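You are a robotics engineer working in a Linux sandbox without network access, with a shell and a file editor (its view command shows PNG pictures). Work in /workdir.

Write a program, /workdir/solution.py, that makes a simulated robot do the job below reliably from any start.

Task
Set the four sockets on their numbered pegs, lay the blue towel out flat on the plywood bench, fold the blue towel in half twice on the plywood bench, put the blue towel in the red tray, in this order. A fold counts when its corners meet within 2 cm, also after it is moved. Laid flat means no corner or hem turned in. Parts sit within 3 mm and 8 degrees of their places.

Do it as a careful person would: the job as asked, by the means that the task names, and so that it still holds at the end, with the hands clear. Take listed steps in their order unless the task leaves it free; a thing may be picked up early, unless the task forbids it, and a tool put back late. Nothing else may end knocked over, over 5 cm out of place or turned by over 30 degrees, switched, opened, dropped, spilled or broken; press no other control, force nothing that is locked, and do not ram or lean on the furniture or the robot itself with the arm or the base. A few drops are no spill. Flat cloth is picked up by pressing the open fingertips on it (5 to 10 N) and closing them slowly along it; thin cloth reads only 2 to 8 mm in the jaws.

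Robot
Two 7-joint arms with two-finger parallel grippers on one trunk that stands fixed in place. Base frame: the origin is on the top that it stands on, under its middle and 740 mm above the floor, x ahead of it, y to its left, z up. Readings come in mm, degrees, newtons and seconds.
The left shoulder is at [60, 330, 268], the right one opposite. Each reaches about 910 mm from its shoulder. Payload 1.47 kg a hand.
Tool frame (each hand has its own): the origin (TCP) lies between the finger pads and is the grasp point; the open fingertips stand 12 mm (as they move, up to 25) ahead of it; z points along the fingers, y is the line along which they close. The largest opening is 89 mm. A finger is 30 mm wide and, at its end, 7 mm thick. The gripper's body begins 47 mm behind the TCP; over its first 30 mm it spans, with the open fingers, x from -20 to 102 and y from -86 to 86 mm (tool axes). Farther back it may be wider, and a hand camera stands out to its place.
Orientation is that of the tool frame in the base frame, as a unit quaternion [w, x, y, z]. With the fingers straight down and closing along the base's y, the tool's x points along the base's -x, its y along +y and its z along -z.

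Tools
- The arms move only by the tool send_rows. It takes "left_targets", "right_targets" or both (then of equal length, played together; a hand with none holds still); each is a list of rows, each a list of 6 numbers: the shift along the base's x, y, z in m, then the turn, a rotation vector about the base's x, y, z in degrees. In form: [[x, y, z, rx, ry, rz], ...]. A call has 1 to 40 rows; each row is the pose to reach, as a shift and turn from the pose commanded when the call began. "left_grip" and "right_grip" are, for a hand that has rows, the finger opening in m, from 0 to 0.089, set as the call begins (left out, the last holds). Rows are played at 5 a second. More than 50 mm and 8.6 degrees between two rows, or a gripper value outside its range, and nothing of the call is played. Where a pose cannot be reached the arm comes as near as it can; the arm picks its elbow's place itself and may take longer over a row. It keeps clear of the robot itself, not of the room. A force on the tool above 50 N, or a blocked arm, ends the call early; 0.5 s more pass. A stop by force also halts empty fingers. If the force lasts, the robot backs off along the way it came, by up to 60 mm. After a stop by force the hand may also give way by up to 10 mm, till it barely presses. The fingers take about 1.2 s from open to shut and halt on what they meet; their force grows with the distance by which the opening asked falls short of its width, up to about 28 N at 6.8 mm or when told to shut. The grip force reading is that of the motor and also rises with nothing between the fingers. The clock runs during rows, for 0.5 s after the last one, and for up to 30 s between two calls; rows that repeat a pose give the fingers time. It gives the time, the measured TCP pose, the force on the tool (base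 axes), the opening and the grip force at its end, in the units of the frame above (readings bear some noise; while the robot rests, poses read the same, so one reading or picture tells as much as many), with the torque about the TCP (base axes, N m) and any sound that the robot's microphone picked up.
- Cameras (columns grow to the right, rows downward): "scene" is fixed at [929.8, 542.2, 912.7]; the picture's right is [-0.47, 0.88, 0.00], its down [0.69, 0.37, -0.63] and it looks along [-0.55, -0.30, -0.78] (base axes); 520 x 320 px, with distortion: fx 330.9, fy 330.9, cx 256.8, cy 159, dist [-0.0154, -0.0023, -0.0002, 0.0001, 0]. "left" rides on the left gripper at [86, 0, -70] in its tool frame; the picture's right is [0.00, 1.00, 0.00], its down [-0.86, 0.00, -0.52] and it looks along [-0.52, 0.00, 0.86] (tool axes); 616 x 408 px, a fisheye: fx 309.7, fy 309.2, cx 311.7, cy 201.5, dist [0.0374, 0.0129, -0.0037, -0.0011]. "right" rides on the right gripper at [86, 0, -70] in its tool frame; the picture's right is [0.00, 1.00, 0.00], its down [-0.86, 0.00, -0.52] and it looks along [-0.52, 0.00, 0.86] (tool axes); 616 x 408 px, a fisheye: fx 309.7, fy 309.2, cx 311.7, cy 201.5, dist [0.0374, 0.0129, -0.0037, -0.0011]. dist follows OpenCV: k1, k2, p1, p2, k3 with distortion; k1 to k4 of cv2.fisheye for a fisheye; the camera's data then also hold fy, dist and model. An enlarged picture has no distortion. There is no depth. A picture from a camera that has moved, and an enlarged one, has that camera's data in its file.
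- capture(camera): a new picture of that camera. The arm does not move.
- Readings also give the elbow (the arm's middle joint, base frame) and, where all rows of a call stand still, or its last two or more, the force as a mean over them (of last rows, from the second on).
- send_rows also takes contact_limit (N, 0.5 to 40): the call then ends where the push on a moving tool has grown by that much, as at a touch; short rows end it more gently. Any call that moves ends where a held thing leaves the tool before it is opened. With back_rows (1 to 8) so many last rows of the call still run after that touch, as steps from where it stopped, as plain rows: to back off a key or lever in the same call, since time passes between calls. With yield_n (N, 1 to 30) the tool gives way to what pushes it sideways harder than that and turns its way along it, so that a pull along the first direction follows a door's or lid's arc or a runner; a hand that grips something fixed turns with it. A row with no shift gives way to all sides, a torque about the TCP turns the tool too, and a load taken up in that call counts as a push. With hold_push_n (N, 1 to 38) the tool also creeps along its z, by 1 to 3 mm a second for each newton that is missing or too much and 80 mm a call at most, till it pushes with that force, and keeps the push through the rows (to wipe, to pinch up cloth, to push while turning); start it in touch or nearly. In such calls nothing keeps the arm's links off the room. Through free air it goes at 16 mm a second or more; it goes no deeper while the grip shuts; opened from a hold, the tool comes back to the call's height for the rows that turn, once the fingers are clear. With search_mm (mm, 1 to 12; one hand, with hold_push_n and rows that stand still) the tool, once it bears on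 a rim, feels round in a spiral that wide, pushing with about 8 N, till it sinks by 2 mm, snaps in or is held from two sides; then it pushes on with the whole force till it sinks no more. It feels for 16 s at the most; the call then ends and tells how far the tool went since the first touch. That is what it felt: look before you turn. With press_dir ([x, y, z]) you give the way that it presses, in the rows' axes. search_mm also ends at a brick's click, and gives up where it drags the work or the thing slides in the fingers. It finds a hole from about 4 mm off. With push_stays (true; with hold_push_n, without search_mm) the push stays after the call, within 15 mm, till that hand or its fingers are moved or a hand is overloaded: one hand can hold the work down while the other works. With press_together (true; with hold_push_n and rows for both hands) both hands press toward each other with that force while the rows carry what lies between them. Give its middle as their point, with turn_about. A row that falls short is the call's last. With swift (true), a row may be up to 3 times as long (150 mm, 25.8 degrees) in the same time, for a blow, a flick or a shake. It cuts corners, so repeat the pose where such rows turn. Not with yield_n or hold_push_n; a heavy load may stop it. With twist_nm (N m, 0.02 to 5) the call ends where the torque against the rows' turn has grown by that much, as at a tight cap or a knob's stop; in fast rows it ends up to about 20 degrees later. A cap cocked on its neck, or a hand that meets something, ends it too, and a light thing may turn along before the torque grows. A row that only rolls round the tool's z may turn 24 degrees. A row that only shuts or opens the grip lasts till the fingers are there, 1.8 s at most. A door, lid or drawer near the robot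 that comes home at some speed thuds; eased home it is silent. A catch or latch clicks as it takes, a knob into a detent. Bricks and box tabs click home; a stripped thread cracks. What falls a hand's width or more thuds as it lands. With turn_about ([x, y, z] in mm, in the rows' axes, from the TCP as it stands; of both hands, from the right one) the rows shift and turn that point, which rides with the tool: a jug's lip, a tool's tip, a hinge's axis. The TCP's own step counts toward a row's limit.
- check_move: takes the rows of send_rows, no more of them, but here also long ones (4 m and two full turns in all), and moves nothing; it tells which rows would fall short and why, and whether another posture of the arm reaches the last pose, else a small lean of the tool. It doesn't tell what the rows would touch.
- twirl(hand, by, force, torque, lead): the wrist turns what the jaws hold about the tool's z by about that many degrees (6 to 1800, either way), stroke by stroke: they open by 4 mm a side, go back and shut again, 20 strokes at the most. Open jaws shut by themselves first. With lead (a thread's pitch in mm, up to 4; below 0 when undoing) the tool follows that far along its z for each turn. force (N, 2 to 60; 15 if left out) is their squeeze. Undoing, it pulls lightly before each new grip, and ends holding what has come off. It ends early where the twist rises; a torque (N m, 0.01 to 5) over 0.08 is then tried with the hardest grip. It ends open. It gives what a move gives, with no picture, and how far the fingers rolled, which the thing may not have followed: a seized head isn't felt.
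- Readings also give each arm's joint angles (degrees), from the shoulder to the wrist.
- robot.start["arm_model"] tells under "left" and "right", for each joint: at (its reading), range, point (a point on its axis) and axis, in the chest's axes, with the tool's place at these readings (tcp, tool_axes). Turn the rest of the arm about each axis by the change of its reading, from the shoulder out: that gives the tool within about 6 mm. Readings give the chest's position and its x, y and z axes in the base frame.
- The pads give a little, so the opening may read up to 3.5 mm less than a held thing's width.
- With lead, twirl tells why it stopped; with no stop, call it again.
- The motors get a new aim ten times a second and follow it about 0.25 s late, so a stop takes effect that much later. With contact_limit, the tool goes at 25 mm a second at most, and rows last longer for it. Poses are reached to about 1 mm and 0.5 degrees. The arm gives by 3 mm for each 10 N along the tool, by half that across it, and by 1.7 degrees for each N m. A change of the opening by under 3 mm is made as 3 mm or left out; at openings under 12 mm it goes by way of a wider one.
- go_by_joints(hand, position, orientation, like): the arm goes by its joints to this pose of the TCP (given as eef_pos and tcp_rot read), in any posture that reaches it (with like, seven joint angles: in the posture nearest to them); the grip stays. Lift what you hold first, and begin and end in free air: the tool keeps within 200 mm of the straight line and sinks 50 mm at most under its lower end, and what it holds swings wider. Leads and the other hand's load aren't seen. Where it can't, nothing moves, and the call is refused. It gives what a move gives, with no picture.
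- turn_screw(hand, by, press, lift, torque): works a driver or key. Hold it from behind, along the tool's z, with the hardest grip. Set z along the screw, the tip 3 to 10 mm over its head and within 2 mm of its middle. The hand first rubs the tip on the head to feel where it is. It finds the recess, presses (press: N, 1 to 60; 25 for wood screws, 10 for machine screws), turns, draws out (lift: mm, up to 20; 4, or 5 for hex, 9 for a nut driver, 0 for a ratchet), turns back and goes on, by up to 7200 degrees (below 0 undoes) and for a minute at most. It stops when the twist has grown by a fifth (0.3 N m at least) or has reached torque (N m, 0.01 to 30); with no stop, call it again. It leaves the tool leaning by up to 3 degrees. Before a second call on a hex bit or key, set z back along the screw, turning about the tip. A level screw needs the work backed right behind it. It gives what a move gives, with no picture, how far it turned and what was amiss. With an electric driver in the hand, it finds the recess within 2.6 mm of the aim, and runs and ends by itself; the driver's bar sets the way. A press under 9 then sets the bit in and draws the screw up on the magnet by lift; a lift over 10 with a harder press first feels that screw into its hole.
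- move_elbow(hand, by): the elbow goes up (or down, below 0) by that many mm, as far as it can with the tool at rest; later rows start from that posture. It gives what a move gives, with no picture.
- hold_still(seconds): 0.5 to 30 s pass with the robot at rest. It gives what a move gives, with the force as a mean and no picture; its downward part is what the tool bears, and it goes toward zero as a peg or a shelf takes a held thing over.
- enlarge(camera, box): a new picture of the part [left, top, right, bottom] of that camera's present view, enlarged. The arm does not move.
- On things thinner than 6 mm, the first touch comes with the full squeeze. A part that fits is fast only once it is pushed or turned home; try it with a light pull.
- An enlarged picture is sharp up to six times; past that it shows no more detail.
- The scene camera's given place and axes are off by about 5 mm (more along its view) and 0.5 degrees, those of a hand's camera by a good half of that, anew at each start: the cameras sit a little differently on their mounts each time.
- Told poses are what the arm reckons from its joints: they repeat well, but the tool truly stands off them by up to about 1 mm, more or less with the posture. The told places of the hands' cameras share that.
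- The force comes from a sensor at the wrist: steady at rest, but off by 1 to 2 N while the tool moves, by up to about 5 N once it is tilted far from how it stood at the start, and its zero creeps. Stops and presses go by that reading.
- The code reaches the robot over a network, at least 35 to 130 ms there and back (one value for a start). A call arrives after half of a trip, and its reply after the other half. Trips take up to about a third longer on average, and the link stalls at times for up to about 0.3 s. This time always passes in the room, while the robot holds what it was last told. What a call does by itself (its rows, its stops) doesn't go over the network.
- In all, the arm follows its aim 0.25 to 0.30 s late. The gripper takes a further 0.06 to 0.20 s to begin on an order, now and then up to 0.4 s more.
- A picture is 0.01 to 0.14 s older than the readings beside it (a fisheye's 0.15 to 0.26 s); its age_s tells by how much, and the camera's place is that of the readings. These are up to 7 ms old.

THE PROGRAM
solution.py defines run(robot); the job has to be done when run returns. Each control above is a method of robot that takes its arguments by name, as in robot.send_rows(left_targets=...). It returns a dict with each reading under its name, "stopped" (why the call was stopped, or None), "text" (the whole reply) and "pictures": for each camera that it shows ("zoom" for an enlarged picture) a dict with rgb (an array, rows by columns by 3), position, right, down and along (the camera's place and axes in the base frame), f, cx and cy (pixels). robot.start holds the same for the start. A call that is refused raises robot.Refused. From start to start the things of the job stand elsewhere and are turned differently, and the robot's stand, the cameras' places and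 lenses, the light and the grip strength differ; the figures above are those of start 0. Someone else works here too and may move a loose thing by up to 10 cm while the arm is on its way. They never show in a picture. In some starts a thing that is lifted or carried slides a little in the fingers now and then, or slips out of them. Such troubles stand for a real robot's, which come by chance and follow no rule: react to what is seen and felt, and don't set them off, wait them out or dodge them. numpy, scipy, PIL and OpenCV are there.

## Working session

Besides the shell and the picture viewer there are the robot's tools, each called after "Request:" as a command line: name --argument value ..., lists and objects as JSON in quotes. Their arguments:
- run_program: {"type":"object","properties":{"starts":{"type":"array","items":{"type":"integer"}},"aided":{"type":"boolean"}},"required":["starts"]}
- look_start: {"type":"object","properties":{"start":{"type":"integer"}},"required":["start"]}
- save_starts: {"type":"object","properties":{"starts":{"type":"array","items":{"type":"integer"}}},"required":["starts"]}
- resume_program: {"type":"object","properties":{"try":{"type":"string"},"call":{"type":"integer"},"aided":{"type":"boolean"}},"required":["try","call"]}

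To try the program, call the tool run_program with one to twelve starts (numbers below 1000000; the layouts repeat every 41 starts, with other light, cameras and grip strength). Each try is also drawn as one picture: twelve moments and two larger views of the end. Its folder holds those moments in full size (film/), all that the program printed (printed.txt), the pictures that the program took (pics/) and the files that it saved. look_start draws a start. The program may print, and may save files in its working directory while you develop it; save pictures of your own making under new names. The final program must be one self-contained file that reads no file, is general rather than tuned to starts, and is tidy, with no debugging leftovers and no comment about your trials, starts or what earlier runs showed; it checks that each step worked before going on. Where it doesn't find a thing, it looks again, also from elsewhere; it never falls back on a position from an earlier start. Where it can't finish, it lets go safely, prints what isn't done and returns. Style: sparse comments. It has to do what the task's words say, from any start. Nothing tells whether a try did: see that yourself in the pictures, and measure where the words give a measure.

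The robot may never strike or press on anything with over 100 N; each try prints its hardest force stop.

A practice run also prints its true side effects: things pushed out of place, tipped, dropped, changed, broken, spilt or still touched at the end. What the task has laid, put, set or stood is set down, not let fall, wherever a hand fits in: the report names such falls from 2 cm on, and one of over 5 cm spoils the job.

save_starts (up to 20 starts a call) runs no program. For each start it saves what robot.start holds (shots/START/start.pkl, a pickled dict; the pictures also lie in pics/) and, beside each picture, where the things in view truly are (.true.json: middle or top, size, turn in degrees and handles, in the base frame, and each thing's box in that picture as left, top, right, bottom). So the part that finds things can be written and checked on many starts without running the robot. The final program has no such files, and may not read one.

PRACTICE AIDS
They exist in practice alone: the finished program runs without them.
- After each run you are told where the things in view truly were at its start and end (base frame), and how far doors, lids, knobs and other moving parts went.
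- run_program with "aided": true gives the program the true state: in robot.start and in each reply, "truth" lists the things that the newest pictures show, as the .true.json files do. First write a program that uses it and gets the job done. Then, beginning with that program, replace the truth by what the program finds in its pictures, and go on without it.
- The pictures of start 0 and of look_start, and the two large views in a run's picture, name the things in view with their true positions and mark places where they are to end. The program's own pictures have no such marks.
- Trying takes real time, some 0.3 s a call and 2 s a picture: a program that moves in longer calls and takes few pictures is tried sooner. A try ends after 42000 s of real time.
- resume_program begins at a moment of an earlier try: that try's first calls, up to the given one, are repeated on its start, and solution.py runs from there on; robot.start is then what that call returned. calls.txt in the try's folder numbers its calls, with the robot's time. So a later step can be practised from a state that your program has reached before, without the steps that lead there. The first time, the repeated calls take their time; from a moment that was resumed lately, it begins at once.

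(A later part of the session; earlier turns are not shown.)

View /workdir/tmp/m.png

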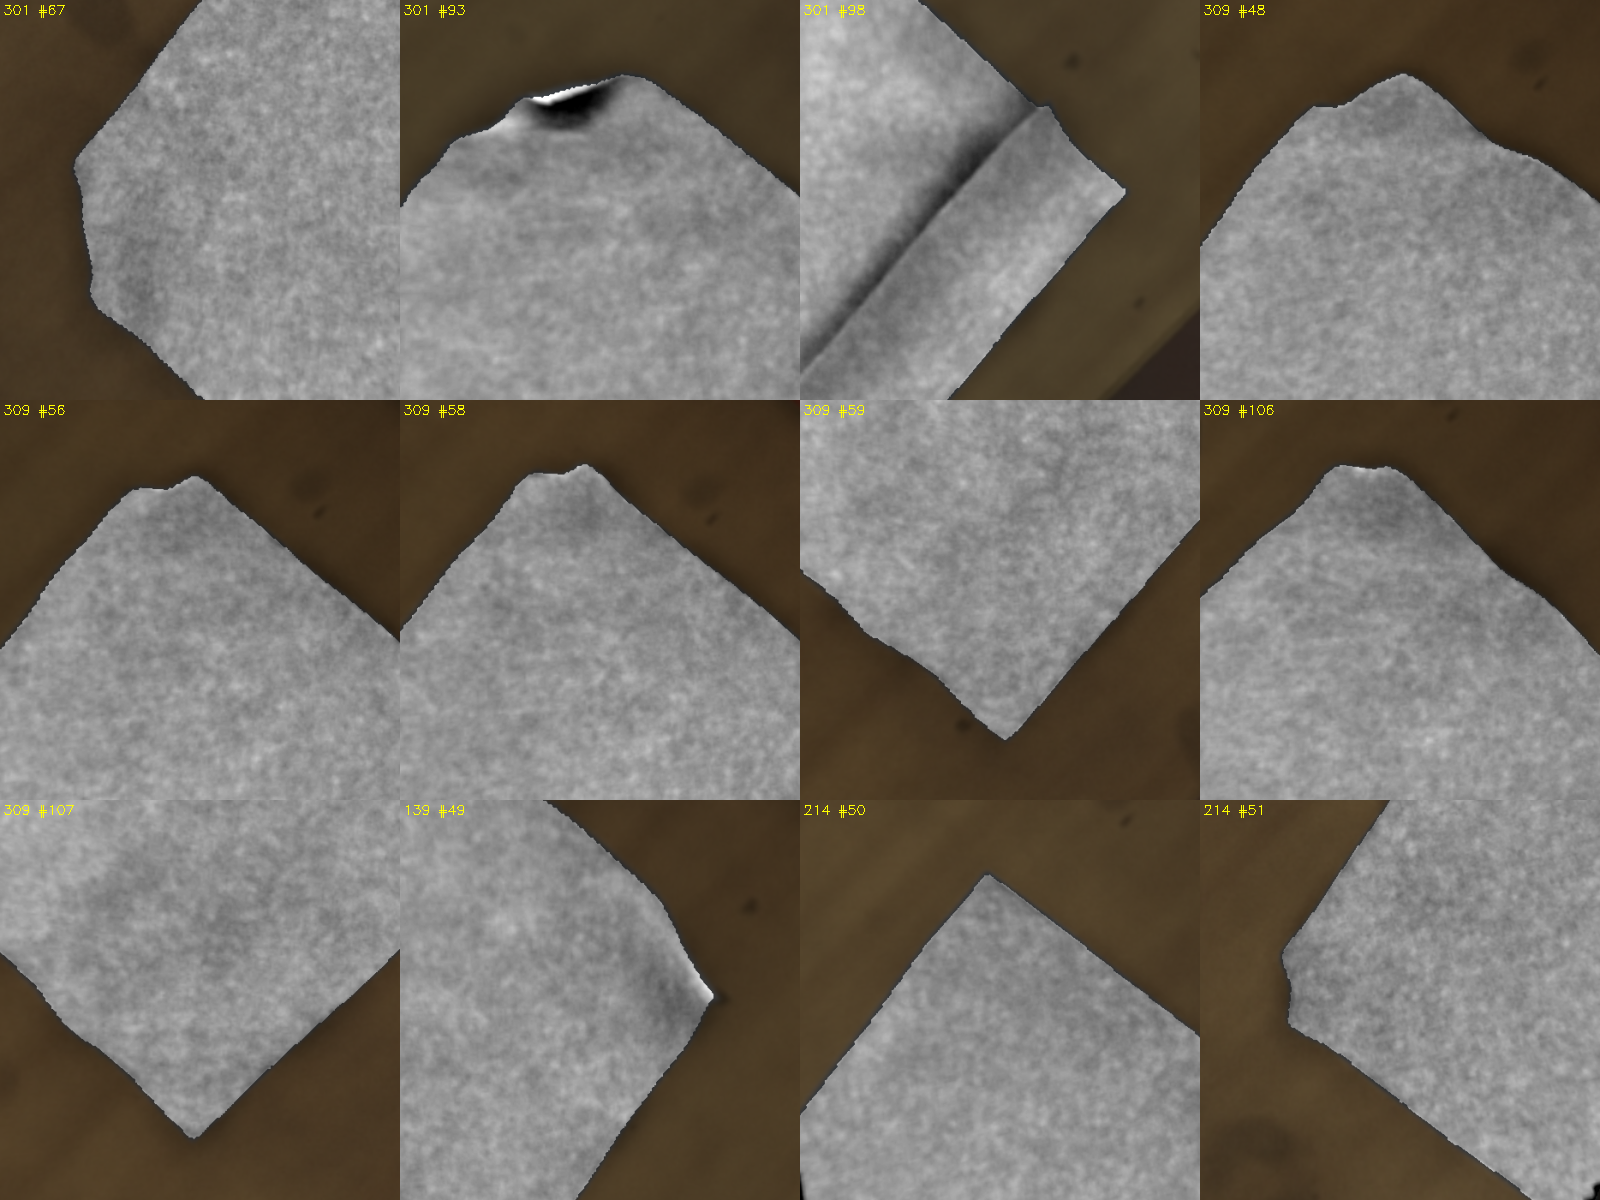

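```bash
cd /workdir; wc -l src/*.py; cat src/folder.py
```

```text
   268 src/arms.py
   172 src/base.py
    93 src/bench.py
   242 src/cloth.py
    89 src/dbg.py
    63 src/dbg2.py
    38 src/edges.py
    84 src/eyes.py
   374 src/folder.py
    13 src/main.py
   402 src/sockets.py
   272 src/things.py
   649 src/towel.py
  2759 total
PATIENCE = 1200  # Seconds after which the towel is not gathered anew.


class TowelFolder:
    def __init__(self, worker):
        self.worker, self.arms, self.eyes, self.bench = worker, worker.arms, worker.eyes, worker.bench
        self.hands = ClothHands(worker)
        self.fold_places, self.loose, self.led = [], None, np.zeros(2)
        self.tries = self.spreads = self.smoothings = self.lifts = self.stretched = 0
        self.stroked = []

    def do_all(self):
        self.begin()
        hand, mishaps = None, 0
        for _ in range(60):
            try:
                if hand:
                    self.gather(hand)
                if self.advance(self.look()):
                    return
                hand, mishaps = None, 0
            except Trouble:
                hand, mishaps = self.hands.keep_one(), mishaps + 1
                if not hand or not self.hands.holding[hand].corner or mishaps % 3 == 0:
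                    hand = self.hands.let_go()
                if mishaps > 8 or self.late() or self.lifts and not self.fold_places:
                    break
        self.hands.let_go()
        raise Trouble("the towel is not " + ("laid out and folded" if self.loose is None else "in the tray"))

    def late(self):
        return self.arms.now["t"] > PATIENCE

    def advance(self, sheet):
        """Checks how the towel lies and takes the next step; a spoilt fold is undone. Tells whether all is done."""
        if self.loose is not None and self.well_folded(sheet):
            if self.tray.gap(sheet.line).max() < 0:
                return True
            self.stow(sheet)
            return False
        self.loose, tips = None, sheet.ends()
        # Once lifted, the towel gives again along the diagonal by which it hung; so the other one is made the longer.
        shear = dist(tips[0].xy, tips[2].xy) - dist(tips[1].xy, tips[3].xy) + 15 * self.stretched
        if self.lifts > 1 or sheet.faults().max() > min(0.96 + 0.07 * self.tries, 1.45) + 0.3 * bool(self.smoothings):
            self.tries += 1
            self.open_out(sheet)
        elif abs(shear) > 11 + 4 * self.smoothings ** 2:
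            self.smooth(sheet, shear)
        else:
            self.lifts += 1
            self.fold(sheet)
        return False

    def open_out(self, sheet):
        """A ridge at a corner is stroked flat. What is turned under would be creased by that, and has to hang out."""
        hands, tips, faults = self.hands, sheet.ends(), sheet.faults()
        k = faults.argmax()
        worst = tips[k]
        holds = self.hem_holds(sheet, tips[k ^ 2], tips[k ^ 3], 13) or self.hem_holds(sheet, worst, tips[k ^ 1], 17)
        if (self.lifts < 2 and faults[k] < 3 and all(dist(worst.xy, xy) > 80 for xy in self.stroked)
                and ((worst.xy - sheet.middle) @ self.led > 0 or sheet.streak(worst.xy) > 0.045 or self.spreads > 2)):
            self.flatten(sheet, worst)
        elif holds and self.spreads < 3:
            self.spread(sheet, holds)
        else:
            self.gather(*hands.take(self.first_holds(sheet)))

    def flatten(self, sheet, tip):
        self.stroked.append(tip.xy)
        self.hands.stroke(self.hands.singles(HANDS, Spot.on_corner(sheet, tip, 41, STROKE, 24)), 8)

    def smooth(self, sheet, shear):
        """Strokes two opposite corners apart."""
        self.smoothings += 1
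        spots = [Spot.on_corner(sheet, tip, 46, PINCH, 30) for tip in sheet.ends()[int(shear > 0)::2]]
        self.hands.stroke(self.hands.pairs(*spots), min(16, abs(shear) / 3.8))

    def hem_holds(self, sheet, a, b, flaw):
        if max(a.flaw, b.flaw) < flaw and -26 < dist(a.xy, b.xy) - LONG < 10 and sheet.area > 0.6 * LONG * SHORT:
            return self.hands.pairs(Spot.on_corner(sheet, a), Spot.on_corner(sheet, b))
        return []

    def well_folded(self, sheet):
        misfit = sheet.misfit(LONG / 2, SHORT / 2)
        if self.bench.lookup(self.bench.top, sheet.line).mean() < 0.85:
            return misfit < 26  # It droops over the bench's edge.
        return misfit < 11 and sheet.streak(max(sheet.corners(), key=self.loose.dot)) < 0.07

    def begin(self):
        bench, pictures = self.bench, self.worker.survey(VIEWS)
        bench.draw(pictures)
        if not bench.tray.any():
            raise Trouble("the tray was not found")
        self.tray = Tray(pictures, bench.grid.xy(np.argwhere(bench.tray).mean(0)[::-1]))
        self.hands.map_room(self.tray)
        cells = np.argwhere(bench.cloth)[:, ::-1]
        self.near = bench.grid.xy(cells.mean(0)) if len(cells) else self.hands.centre
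        self.axis = toward(90)
        self.plan_folds()

    def overhead(self, xy, z):
        arms, free, options = self.arms, [hand for hand in HANDS if hand not in self.hands.holding], []
        for hand, yaw, pitch in itertools.product(free, range(-180, 180, 15), (16, 30, 44)):
            back = 63 + (pitch - 16) * (z + 70) / 55
            p = pitched(xy - back * toward(yaw), z, arms.easy_yaw(hand, xy, yaw), pitch)
            cost = arms.strain(hand, p) + 6 * (toward(yaw) @ self.axis) ** 2 + dist(arms.aim[hand][:2], xy) / 400
            options.append((cost + (pitch - 16) / 3, hand, p))
        for afresh in (False, True):
            for _, hand, p in cheapest(options, 10):
                if other(hand) in free:
                    self.worker.park(other(hand))
                if afresh or arms.astray(hand):
                    self.worker.park(hand)
                way = [arms.here(hand, z=max(arms.aim[hand][2], TRAVEL)), p]
                if arms.possible({hand: way}):
                    arms.move(hand, *way, grip=OPEN)
                    return self.eyes.look(hand)
        raise Trouble("there is no view of the towel")

    def look(self):
        pictures, xy = [], self.near
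        for _ in range(4):
            pictures.append(self.overhead(xy, 400 if self.loose is None else 270))
            sheet = Sheet(self.bench, pictures, self.near)
            self.near, self.axis = sheet.middle, sheet.axis
            if not len(sheet.hidden):
                break
            xy = (sheet.middle + sheet.hidden[len(sheet.hidden) // 2]) / 2
        return sheet

    def lay(self, shape, drag, sides, onward, last=7):
        place = self.hands.lay(self.hands.lay_places(shape, drag, sides, onward, last))
        self.near, self.axis = place.end - np.mean([t for _, t in shape]) * place.n, toward(place.angle)
        return place.n

    def first_holds(self, sheet):
        """Well inside the outline, since a pinch at a tucked edge would crease it for good."""
        hands, middle = self.hands, sheet.line.mean(0)
        radius = np.clip(250 * (sheet.area / LONG / SHORT - 0.3), 0, 130)
        places = [(max(0, 45 - sheet.depth(xy)) / 2 + abs(dist(xy, middle) - radius) / 10
                   + min(hands.awkward(hand, xy) for hand in HANDS) / 4 + hands.cramped(xy, 60), xy)
                  for xy in Grid(middle, 160, 16).points()[..., :2].reshape(-1, 2) if sheet.depth(xy) > 12]
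        for (cost, xy), turn in itertools.product(cheapest(places, 12), (0, 45, -45, 90)):
            yield from hands.singles(HANDS, Spot.anywhere(xy, heading(sheet.axis) + turn), cost + abs(turn) / 90)

    def hold_diagonal(self, hand):
        """From one hold to two opposite corners. Names the hand that caught the second, which is never wound up."""
        hands, opening = self.hands, OPEN
        for _ in range(4):
            hands.catch(hand, opening)
            length = hands.level(hand)
            if hands.holding[hand].corner:
                if length > 465:
                    self.arms.follow(hands.abreast([(hands.spot, 90, length + 3, 316)], hands.turns()))
                    return other(hand)
                opening = 44  # The towel hangs doubled; narrow jaws take one corner of a pair.
            hands.release([hand])
            hand = other(hand)
        hands.let_go()
        raise Trouble("no two corners were found")

    def gather(self, hand):
        """Lays the towel down doubled along a diagonal, and opens it by the long hem of the upper half."""
        hands, shunned = self.hands, toward(0)
        self.loose, self.spreads = None, 0

        def onward(place):
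            """Drawn toward the robot, the wanted half more often ends on top. A way that failed is less liked."""
            return hands.awkward(other(hand), place(-110 * self.worker.side(hand), 110)) + (place(0, 0) - place(0, 3)) @ shunned

        for flaw in (10, 14, 18, 18, 22, 22):
            if self.late():
                break
            hand = self.hold_diagonal(hand)
            half = hands.line()[2] / 2 + 25
            n = self.lay([(half, -15), (120, 220), (-120, 220), (-half, -15)], 50, (1, -1), onward)
            hem = self.take_peak(other(hand), n, flaw)
            if hem:
                self.stretched = -np.sign(across(hem.along) @ hem.inside)
                return self.lay_open(hem.inside, 440)
            shunned = shunned + 1.5 * n + toward(0)
        raise Trouble("no corner lies open")

    def take_peak(self, hand, n, flaw):
        """This hand lets go and takes the far end of the other's long hem, if that lies open."""
        hands, middle = self.hands, self.hands.line()[0]
        kept = tips_of(self.arms.aim[other(hand)])[:2]
        hands.release([hand])
        guess = middle + 110 * unit(middle - kept) - 150 * n
        picture = self.overhead(guess + 30 * n, 260)
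        sheet = Sheet(self.bench, [picture], guess, half=300, step=1.0)
        hems = [hem for hem in sheet.hems(flaw, 48) if 320 < dist(hem.tip.xy, kept) < 470
                and (middle - hem.tip.xy) @ n > 70 and hem.tip.inward @ n > 0.4]
        hem = max(hems, key=lambda hem: hem.along @ unit(kept - middle), default=None)
        if hem is None or sheet.covered(hem, picture):
            return None
        hands.take(hands.singles([hand], Spot.on_corner(sheet, hem.tip)))
        return hem

    def spread(self, sheet, holds):
        """Lays the towel out anew from the two ends of a long hem."""
        hands = self.hands
        self.spreads += 1
        hands.take(holds)
        self.lay_open(sheet.middle - hands.line()[0], max(hands.line()[2] + 9, LONG - 52))

    def lay_open(self, inside, longest):
        """The held hem leads, so that it is not turned over."""
        hands = self.hands
        side = -np.sign(across(toward(hands.line()[1])) @ inside)
        hands.hoist(310, longest)

        def onward(place):
            return hands.awkward_pair(place(0, -40), place(0, 230)) + hands.awkward_pair(place(190, 215), place(-190, 215)) / 4

        self.led = self.lay([(225, -60), (225, 262), (-225, 262), (-225, -60)], 70, [side], onward, 26)
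        self.stroked, self.smoothings, self.lifts = [], 0, 0
        hands.unpinch(self.led)

    def overhangs(self, ends, inward, step):
        """Cost and landing for the places along this side of the bench where both folds can be made."""
        arms, hands, edges = self.arms, self.hands, np.linspace(*ends, int(dist(*ends) / step))
        for edge, skew, keeper in itertools.product(edges, (20, -20, 25, -25, 33, -33, 45, -45), HANDS):
            place, hand = Overhang(edge, inward, skew, keeper), other(keeper)
            if abs(place.angle - 90) > 115 or arms.radius(hand, place.near) > 720:
                continue
            hems = np.linspace(place.near, place.far, 7)
            cost = hands.hemmed_in(np.linspace(hems - 90 * place.n, hems + LONG / 2 * place.n, 7), 45).max()
            if cost < 18:
                cost += abs(skew) / 10 + (max(0, abs(place.angle - 90) - 60) / 20) ** 2
                for h, xy in zip((keeper, keeper, hand), place.holds + place.holds[1:]):
                    cost += hands.toil(h, hands.aloft(h, xy, 8, arms.easy_yaw(h, xy, place.angle, 180)))
                middle, angle, span, z = place.stations(SHORT - 2 * INSET)[0]
                if cost < math.inf and max(arms.radius(h, middle + self.worker.side(h) * span / 2 * toward(angle)) for h in HANDS) < 880:
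                    yield cost + min((more + hands.worst(hand, [bite.way[1], over[2], over[-1]])
                                      for more, bite, over in place.taking(arms)), default=math.inf), place

    def find_edge(self, edge, inward):
        """A close view of the bench's edge corrects this point on it."""
        picture = self.overhead(edge + 70 * inward, 300)
        line = at(edge, 0) + np.outer(np.arange(-120, 121, 4), at(across(inward), 0))
        points = line + np.arange(-30, 31)[:, None, None] * at(inward, 0)
        wood = picture.sample(points, woody(picture).astype(np.float32)).mean(1)
        return edge + (ndimage.gaussian_filter1d(wood, 2, order=1).argmax() - 30) * inward

    def sides(self):
        """The ends of each side of the bench, and its inward direction."""
        corners = self.bench.corners
        return [(ends, unit(corners.mean(0) - ends.mean(0))) for ends in np.stack([corners, np.roll(corners, -1, 0)], 1)]

    def plan_folds(self):
        for step in (30, 8):
            for _, place in cheapest((option for side in self.sides() for option in self.overhangs(*side, step)), 1):
                ends = self.find_edge(place.edge, place.inward) + np.outer((-60, 60), across(place.inward))
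                self.fold_places = cheapest(self.overhangs(ends, place.inward, 8), 50)
            if self.fold_places:
                return

    def twist(self, place, turns):
        """The cost to the last joints of folding there, if the hands are turned so against the line between them."""
        keeper, yaws = place.keeper, {hand: place.angle + turns[hand] for hand in HANDS}
        return sum((abs(yaw - self.arms.azimuth(hand, xy)) / 100) ** 6 for hand, yaw, xy in (
            (keeper, yaws[keeper], place.holds[0]), (keeper, yaws[keeper] - 180 * place.sense, place.holds[1]),
            (other(keeper), yaws[other(keeper)], place.holds[1])))

    def fold(self, sheet):
        """Lifts the towel by the line across its middle, lays the two halves down together and folds that across."""
        @functools.cache
        def onward(*turns):
            return min((cost + self.twist(place, dict(zip(HANDS, turns))) for cost, place in self.fold_places), default=math.inf)

        hands, options = self.hands, []
        for sides in itertools.permutations(sheet.corners().reshape(2, 2, 2)):
            left, right = Spot.mid_hem(sheet, *sides), Spot.mid_hem(sheet, *sides[::-1])
            options += [(cost + onward(*(round(p[3] - 90 - wrap(right.inward - 90)) for p, _ in grips.values())), grips)
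                        for cost, grips in hands.pairings(left, right)]
        hands.take(options)
        hands.hoist(LONG / 2 + 23, SHORT - 2 * INSET + 10)
        place = hands.lay((cost + self.twist(place, hands.turns()), place) for cost, place in self.fold_places)
        place.holds = [tips_of(self.arms.aim[hand])[:2] for hand in (place.keeper, other(place.keeper))]
        self.near, self.axis = (place.end + place.far) / 2, place.out
        hands.release([other(place.keeper)], -40 * place.out)
        self.find_pairs(place)
        hands.turn_over(place)
        self.axis, self.loose = place.n, unit(place.far - place.end)

    def find_pairs(self, place):
        """Where the doubled towel's corners really are; the jutting ones droop."""
        picture = self.overhead(place.near - 80 * place.out + 30 * place.n, 260)
        near, far = (max(Sheet(self.bench, [picture], self.near, z, 330, 1.0).line, key=lambda xy: xy @ (way - place.n))
                     for z, way in ((-20, place.out), (2, -place.out)))
        near = near + np.clip((place.near - near) @ place.inward, -35, 35) * place.inward
        if dist(near, place.near) > 25 or dist(far, place.far) > 25:
            raise Trouble("the first fold does not lie true")
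        place.near, place.far = (place.near + near) / 2, (place.far + far) / 2

    def find_tray(self):
        tray = Tray([self.overhead(self.tray.middle, 380)], self.tray.middle)
        if tray.sure and max(dist(tray.middle, self.tray.middle), 2 * abs(wrap(tray.yaw - self.tray.yaw, 180))) > 10:
            self.tray = tray
            self.hands.map_room(tray)

    def bites(self, packet, edge, inward):
        """Cost, hand and bite for each way to take the corners of a packet that juts out here."""
        arms, hands = self.arms, self.hands
        run = min(packet.axes, key=lambda way: abs(way @ inward))
        for hand, slant, lean, camera in itertools.product(HANDS, (13, 20, 35), (62, 50), (90, -90)):
            cost = hands.awkward(hand, self.tray.middle)
            if cost < 20 and arms.radius(hand, edge) < 720:
                fingers = toward(slant) @ [run, inward]
                bite = Bite(packet.corner + (42 - slant / 3) * run + (JUT - 19) * inward, edge, inward, 80,
                            arms.easy_yaw(hand, edge, heading(fingers) + camera), lean * fingers)
                if bite.short < 9:
                    yield cost + hands.worst(hand, bite.way[1:3]) + (62 - lean) / 4 + max(0, bite.short) / 2, hand, bite

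    def brinks(self, packet):
        """Cost, place on the bench's edge, middle and turn for the ways to slide the packet out over it."""
        place = self.fold_places[0][1]
        for way, along in itertools.product(packet.axes, range(-600, 601, 25)):
            edge, turn = place.edge + along * across(place.inward), wrap(heading(place.inward) - heading(way))
            middle = edge - JUT * place.inward + turned(packet.middle - packet.corner, turn)
            stages = [packet.moved(packet.middle + s * (middle - packet.middle), s * turn) for s in np.linspace(0.1, 1, 10)]
            cost = self.hands.hemmed_in(np.array([stage.cover() for stage in stages]), 40).max() + self.hands.cramped(middle, 30)
            if cost < 10:
                cost += min((more for more, *_ in self.bites(stages[-1], edge, place.inward)), default=math.inf)
                yield cost + abs(turn) / 40 + dist(middle, packet.middle) / 300, edge, middle, turn

    def stow(self, sheet):
        """Slides the packet till it juts out over the bench's edge; from there it is carried by all its four corners."""
        hands, inward = self.hands, self.fold_places[0][1].inward
        frame = sheet.frame(LONG / 2, SHORT / 2)
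        k = np.argmax(frame @ self.loose)
        packet = Packet(frame.mean(0), unit(frame[3 - k] - frame[k]), unit(frame[k ^ 1] - frame[k]))
        near = sheet.line[np.linalg.norm(sheet.line - packet.corner, axis=1) < 45]
        packet = packet.moved(packet.middle + ((near - packet.corner) @ packet.axes.T).min(0) @ packet.axes, 0)
        self.find_tray()
        for _, edge, middle, turn in cheapest(self.brinks(packet), 1):
            brink = self.find_edge(edge, inward)
            goal = packet.moved(middle + brink - edge, turn)
            spot = Spot(packet.middle, heading(packet.axes[1]), 0, lambda seen: packet.middle + sheet.slide(seen, *frame), PUSH)
            hands.slide(spot, goal.middle, turn)
            self.expect(goal)
            return self.carry(goal, brink, inward)
        raise Trouble("there is no room to take the towel up")

    def expect(self, packet):
        self.near, self.axis, self.loose = packet.middle, packet.axes[1], -packet.way(DIAGONAL)

    def carry(self, packet, edge, inward):
        arms, hands, options = self.arms, self.hands, []
        for cost, hand, bite in cheapest(self.bites(packet, edge, inward), 8):
            ways = cheapest(hands.carryings(hand, packet, bite, self.tray))
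            options += [(cost + more / 3, hand, bite, up, ways) for more, _, up, _ in ways[:1]]
        for (_, hand, bite, up, ways), afresh in itertools.product(cheapest(options), (False, True)):
            self.worker.park(other(hand))
            if afresh or arms.astray(hand):
                self.worker.park(hand)
            if arms.possible({hand: bite.way + up}):
                hands.bite(hand, bite, 4)
                arms.move(hand, *up, speed=150)
                return self.put_in(hand, ways)
        raise Trouble("the corners are out of reach")

    def put_in(self, hand, ways):
        arms, hands = self.arms, self.hands
        for _, goal, _, down in ways:
            arms.lift_elbow(hand)
            over = hands.way_round(hand, down[0])
            if arms.possible({hand: over + down}) and not arms.attempt({hand: over}, speed=150) and arms.possible({hand: down}):
                hands.check_hold()
                self.expect(goal)
                arms.move(hand, *down, speed=110)
                return hands.slip_out(hand)
        raise Trouble("the tray is out of reach")
```

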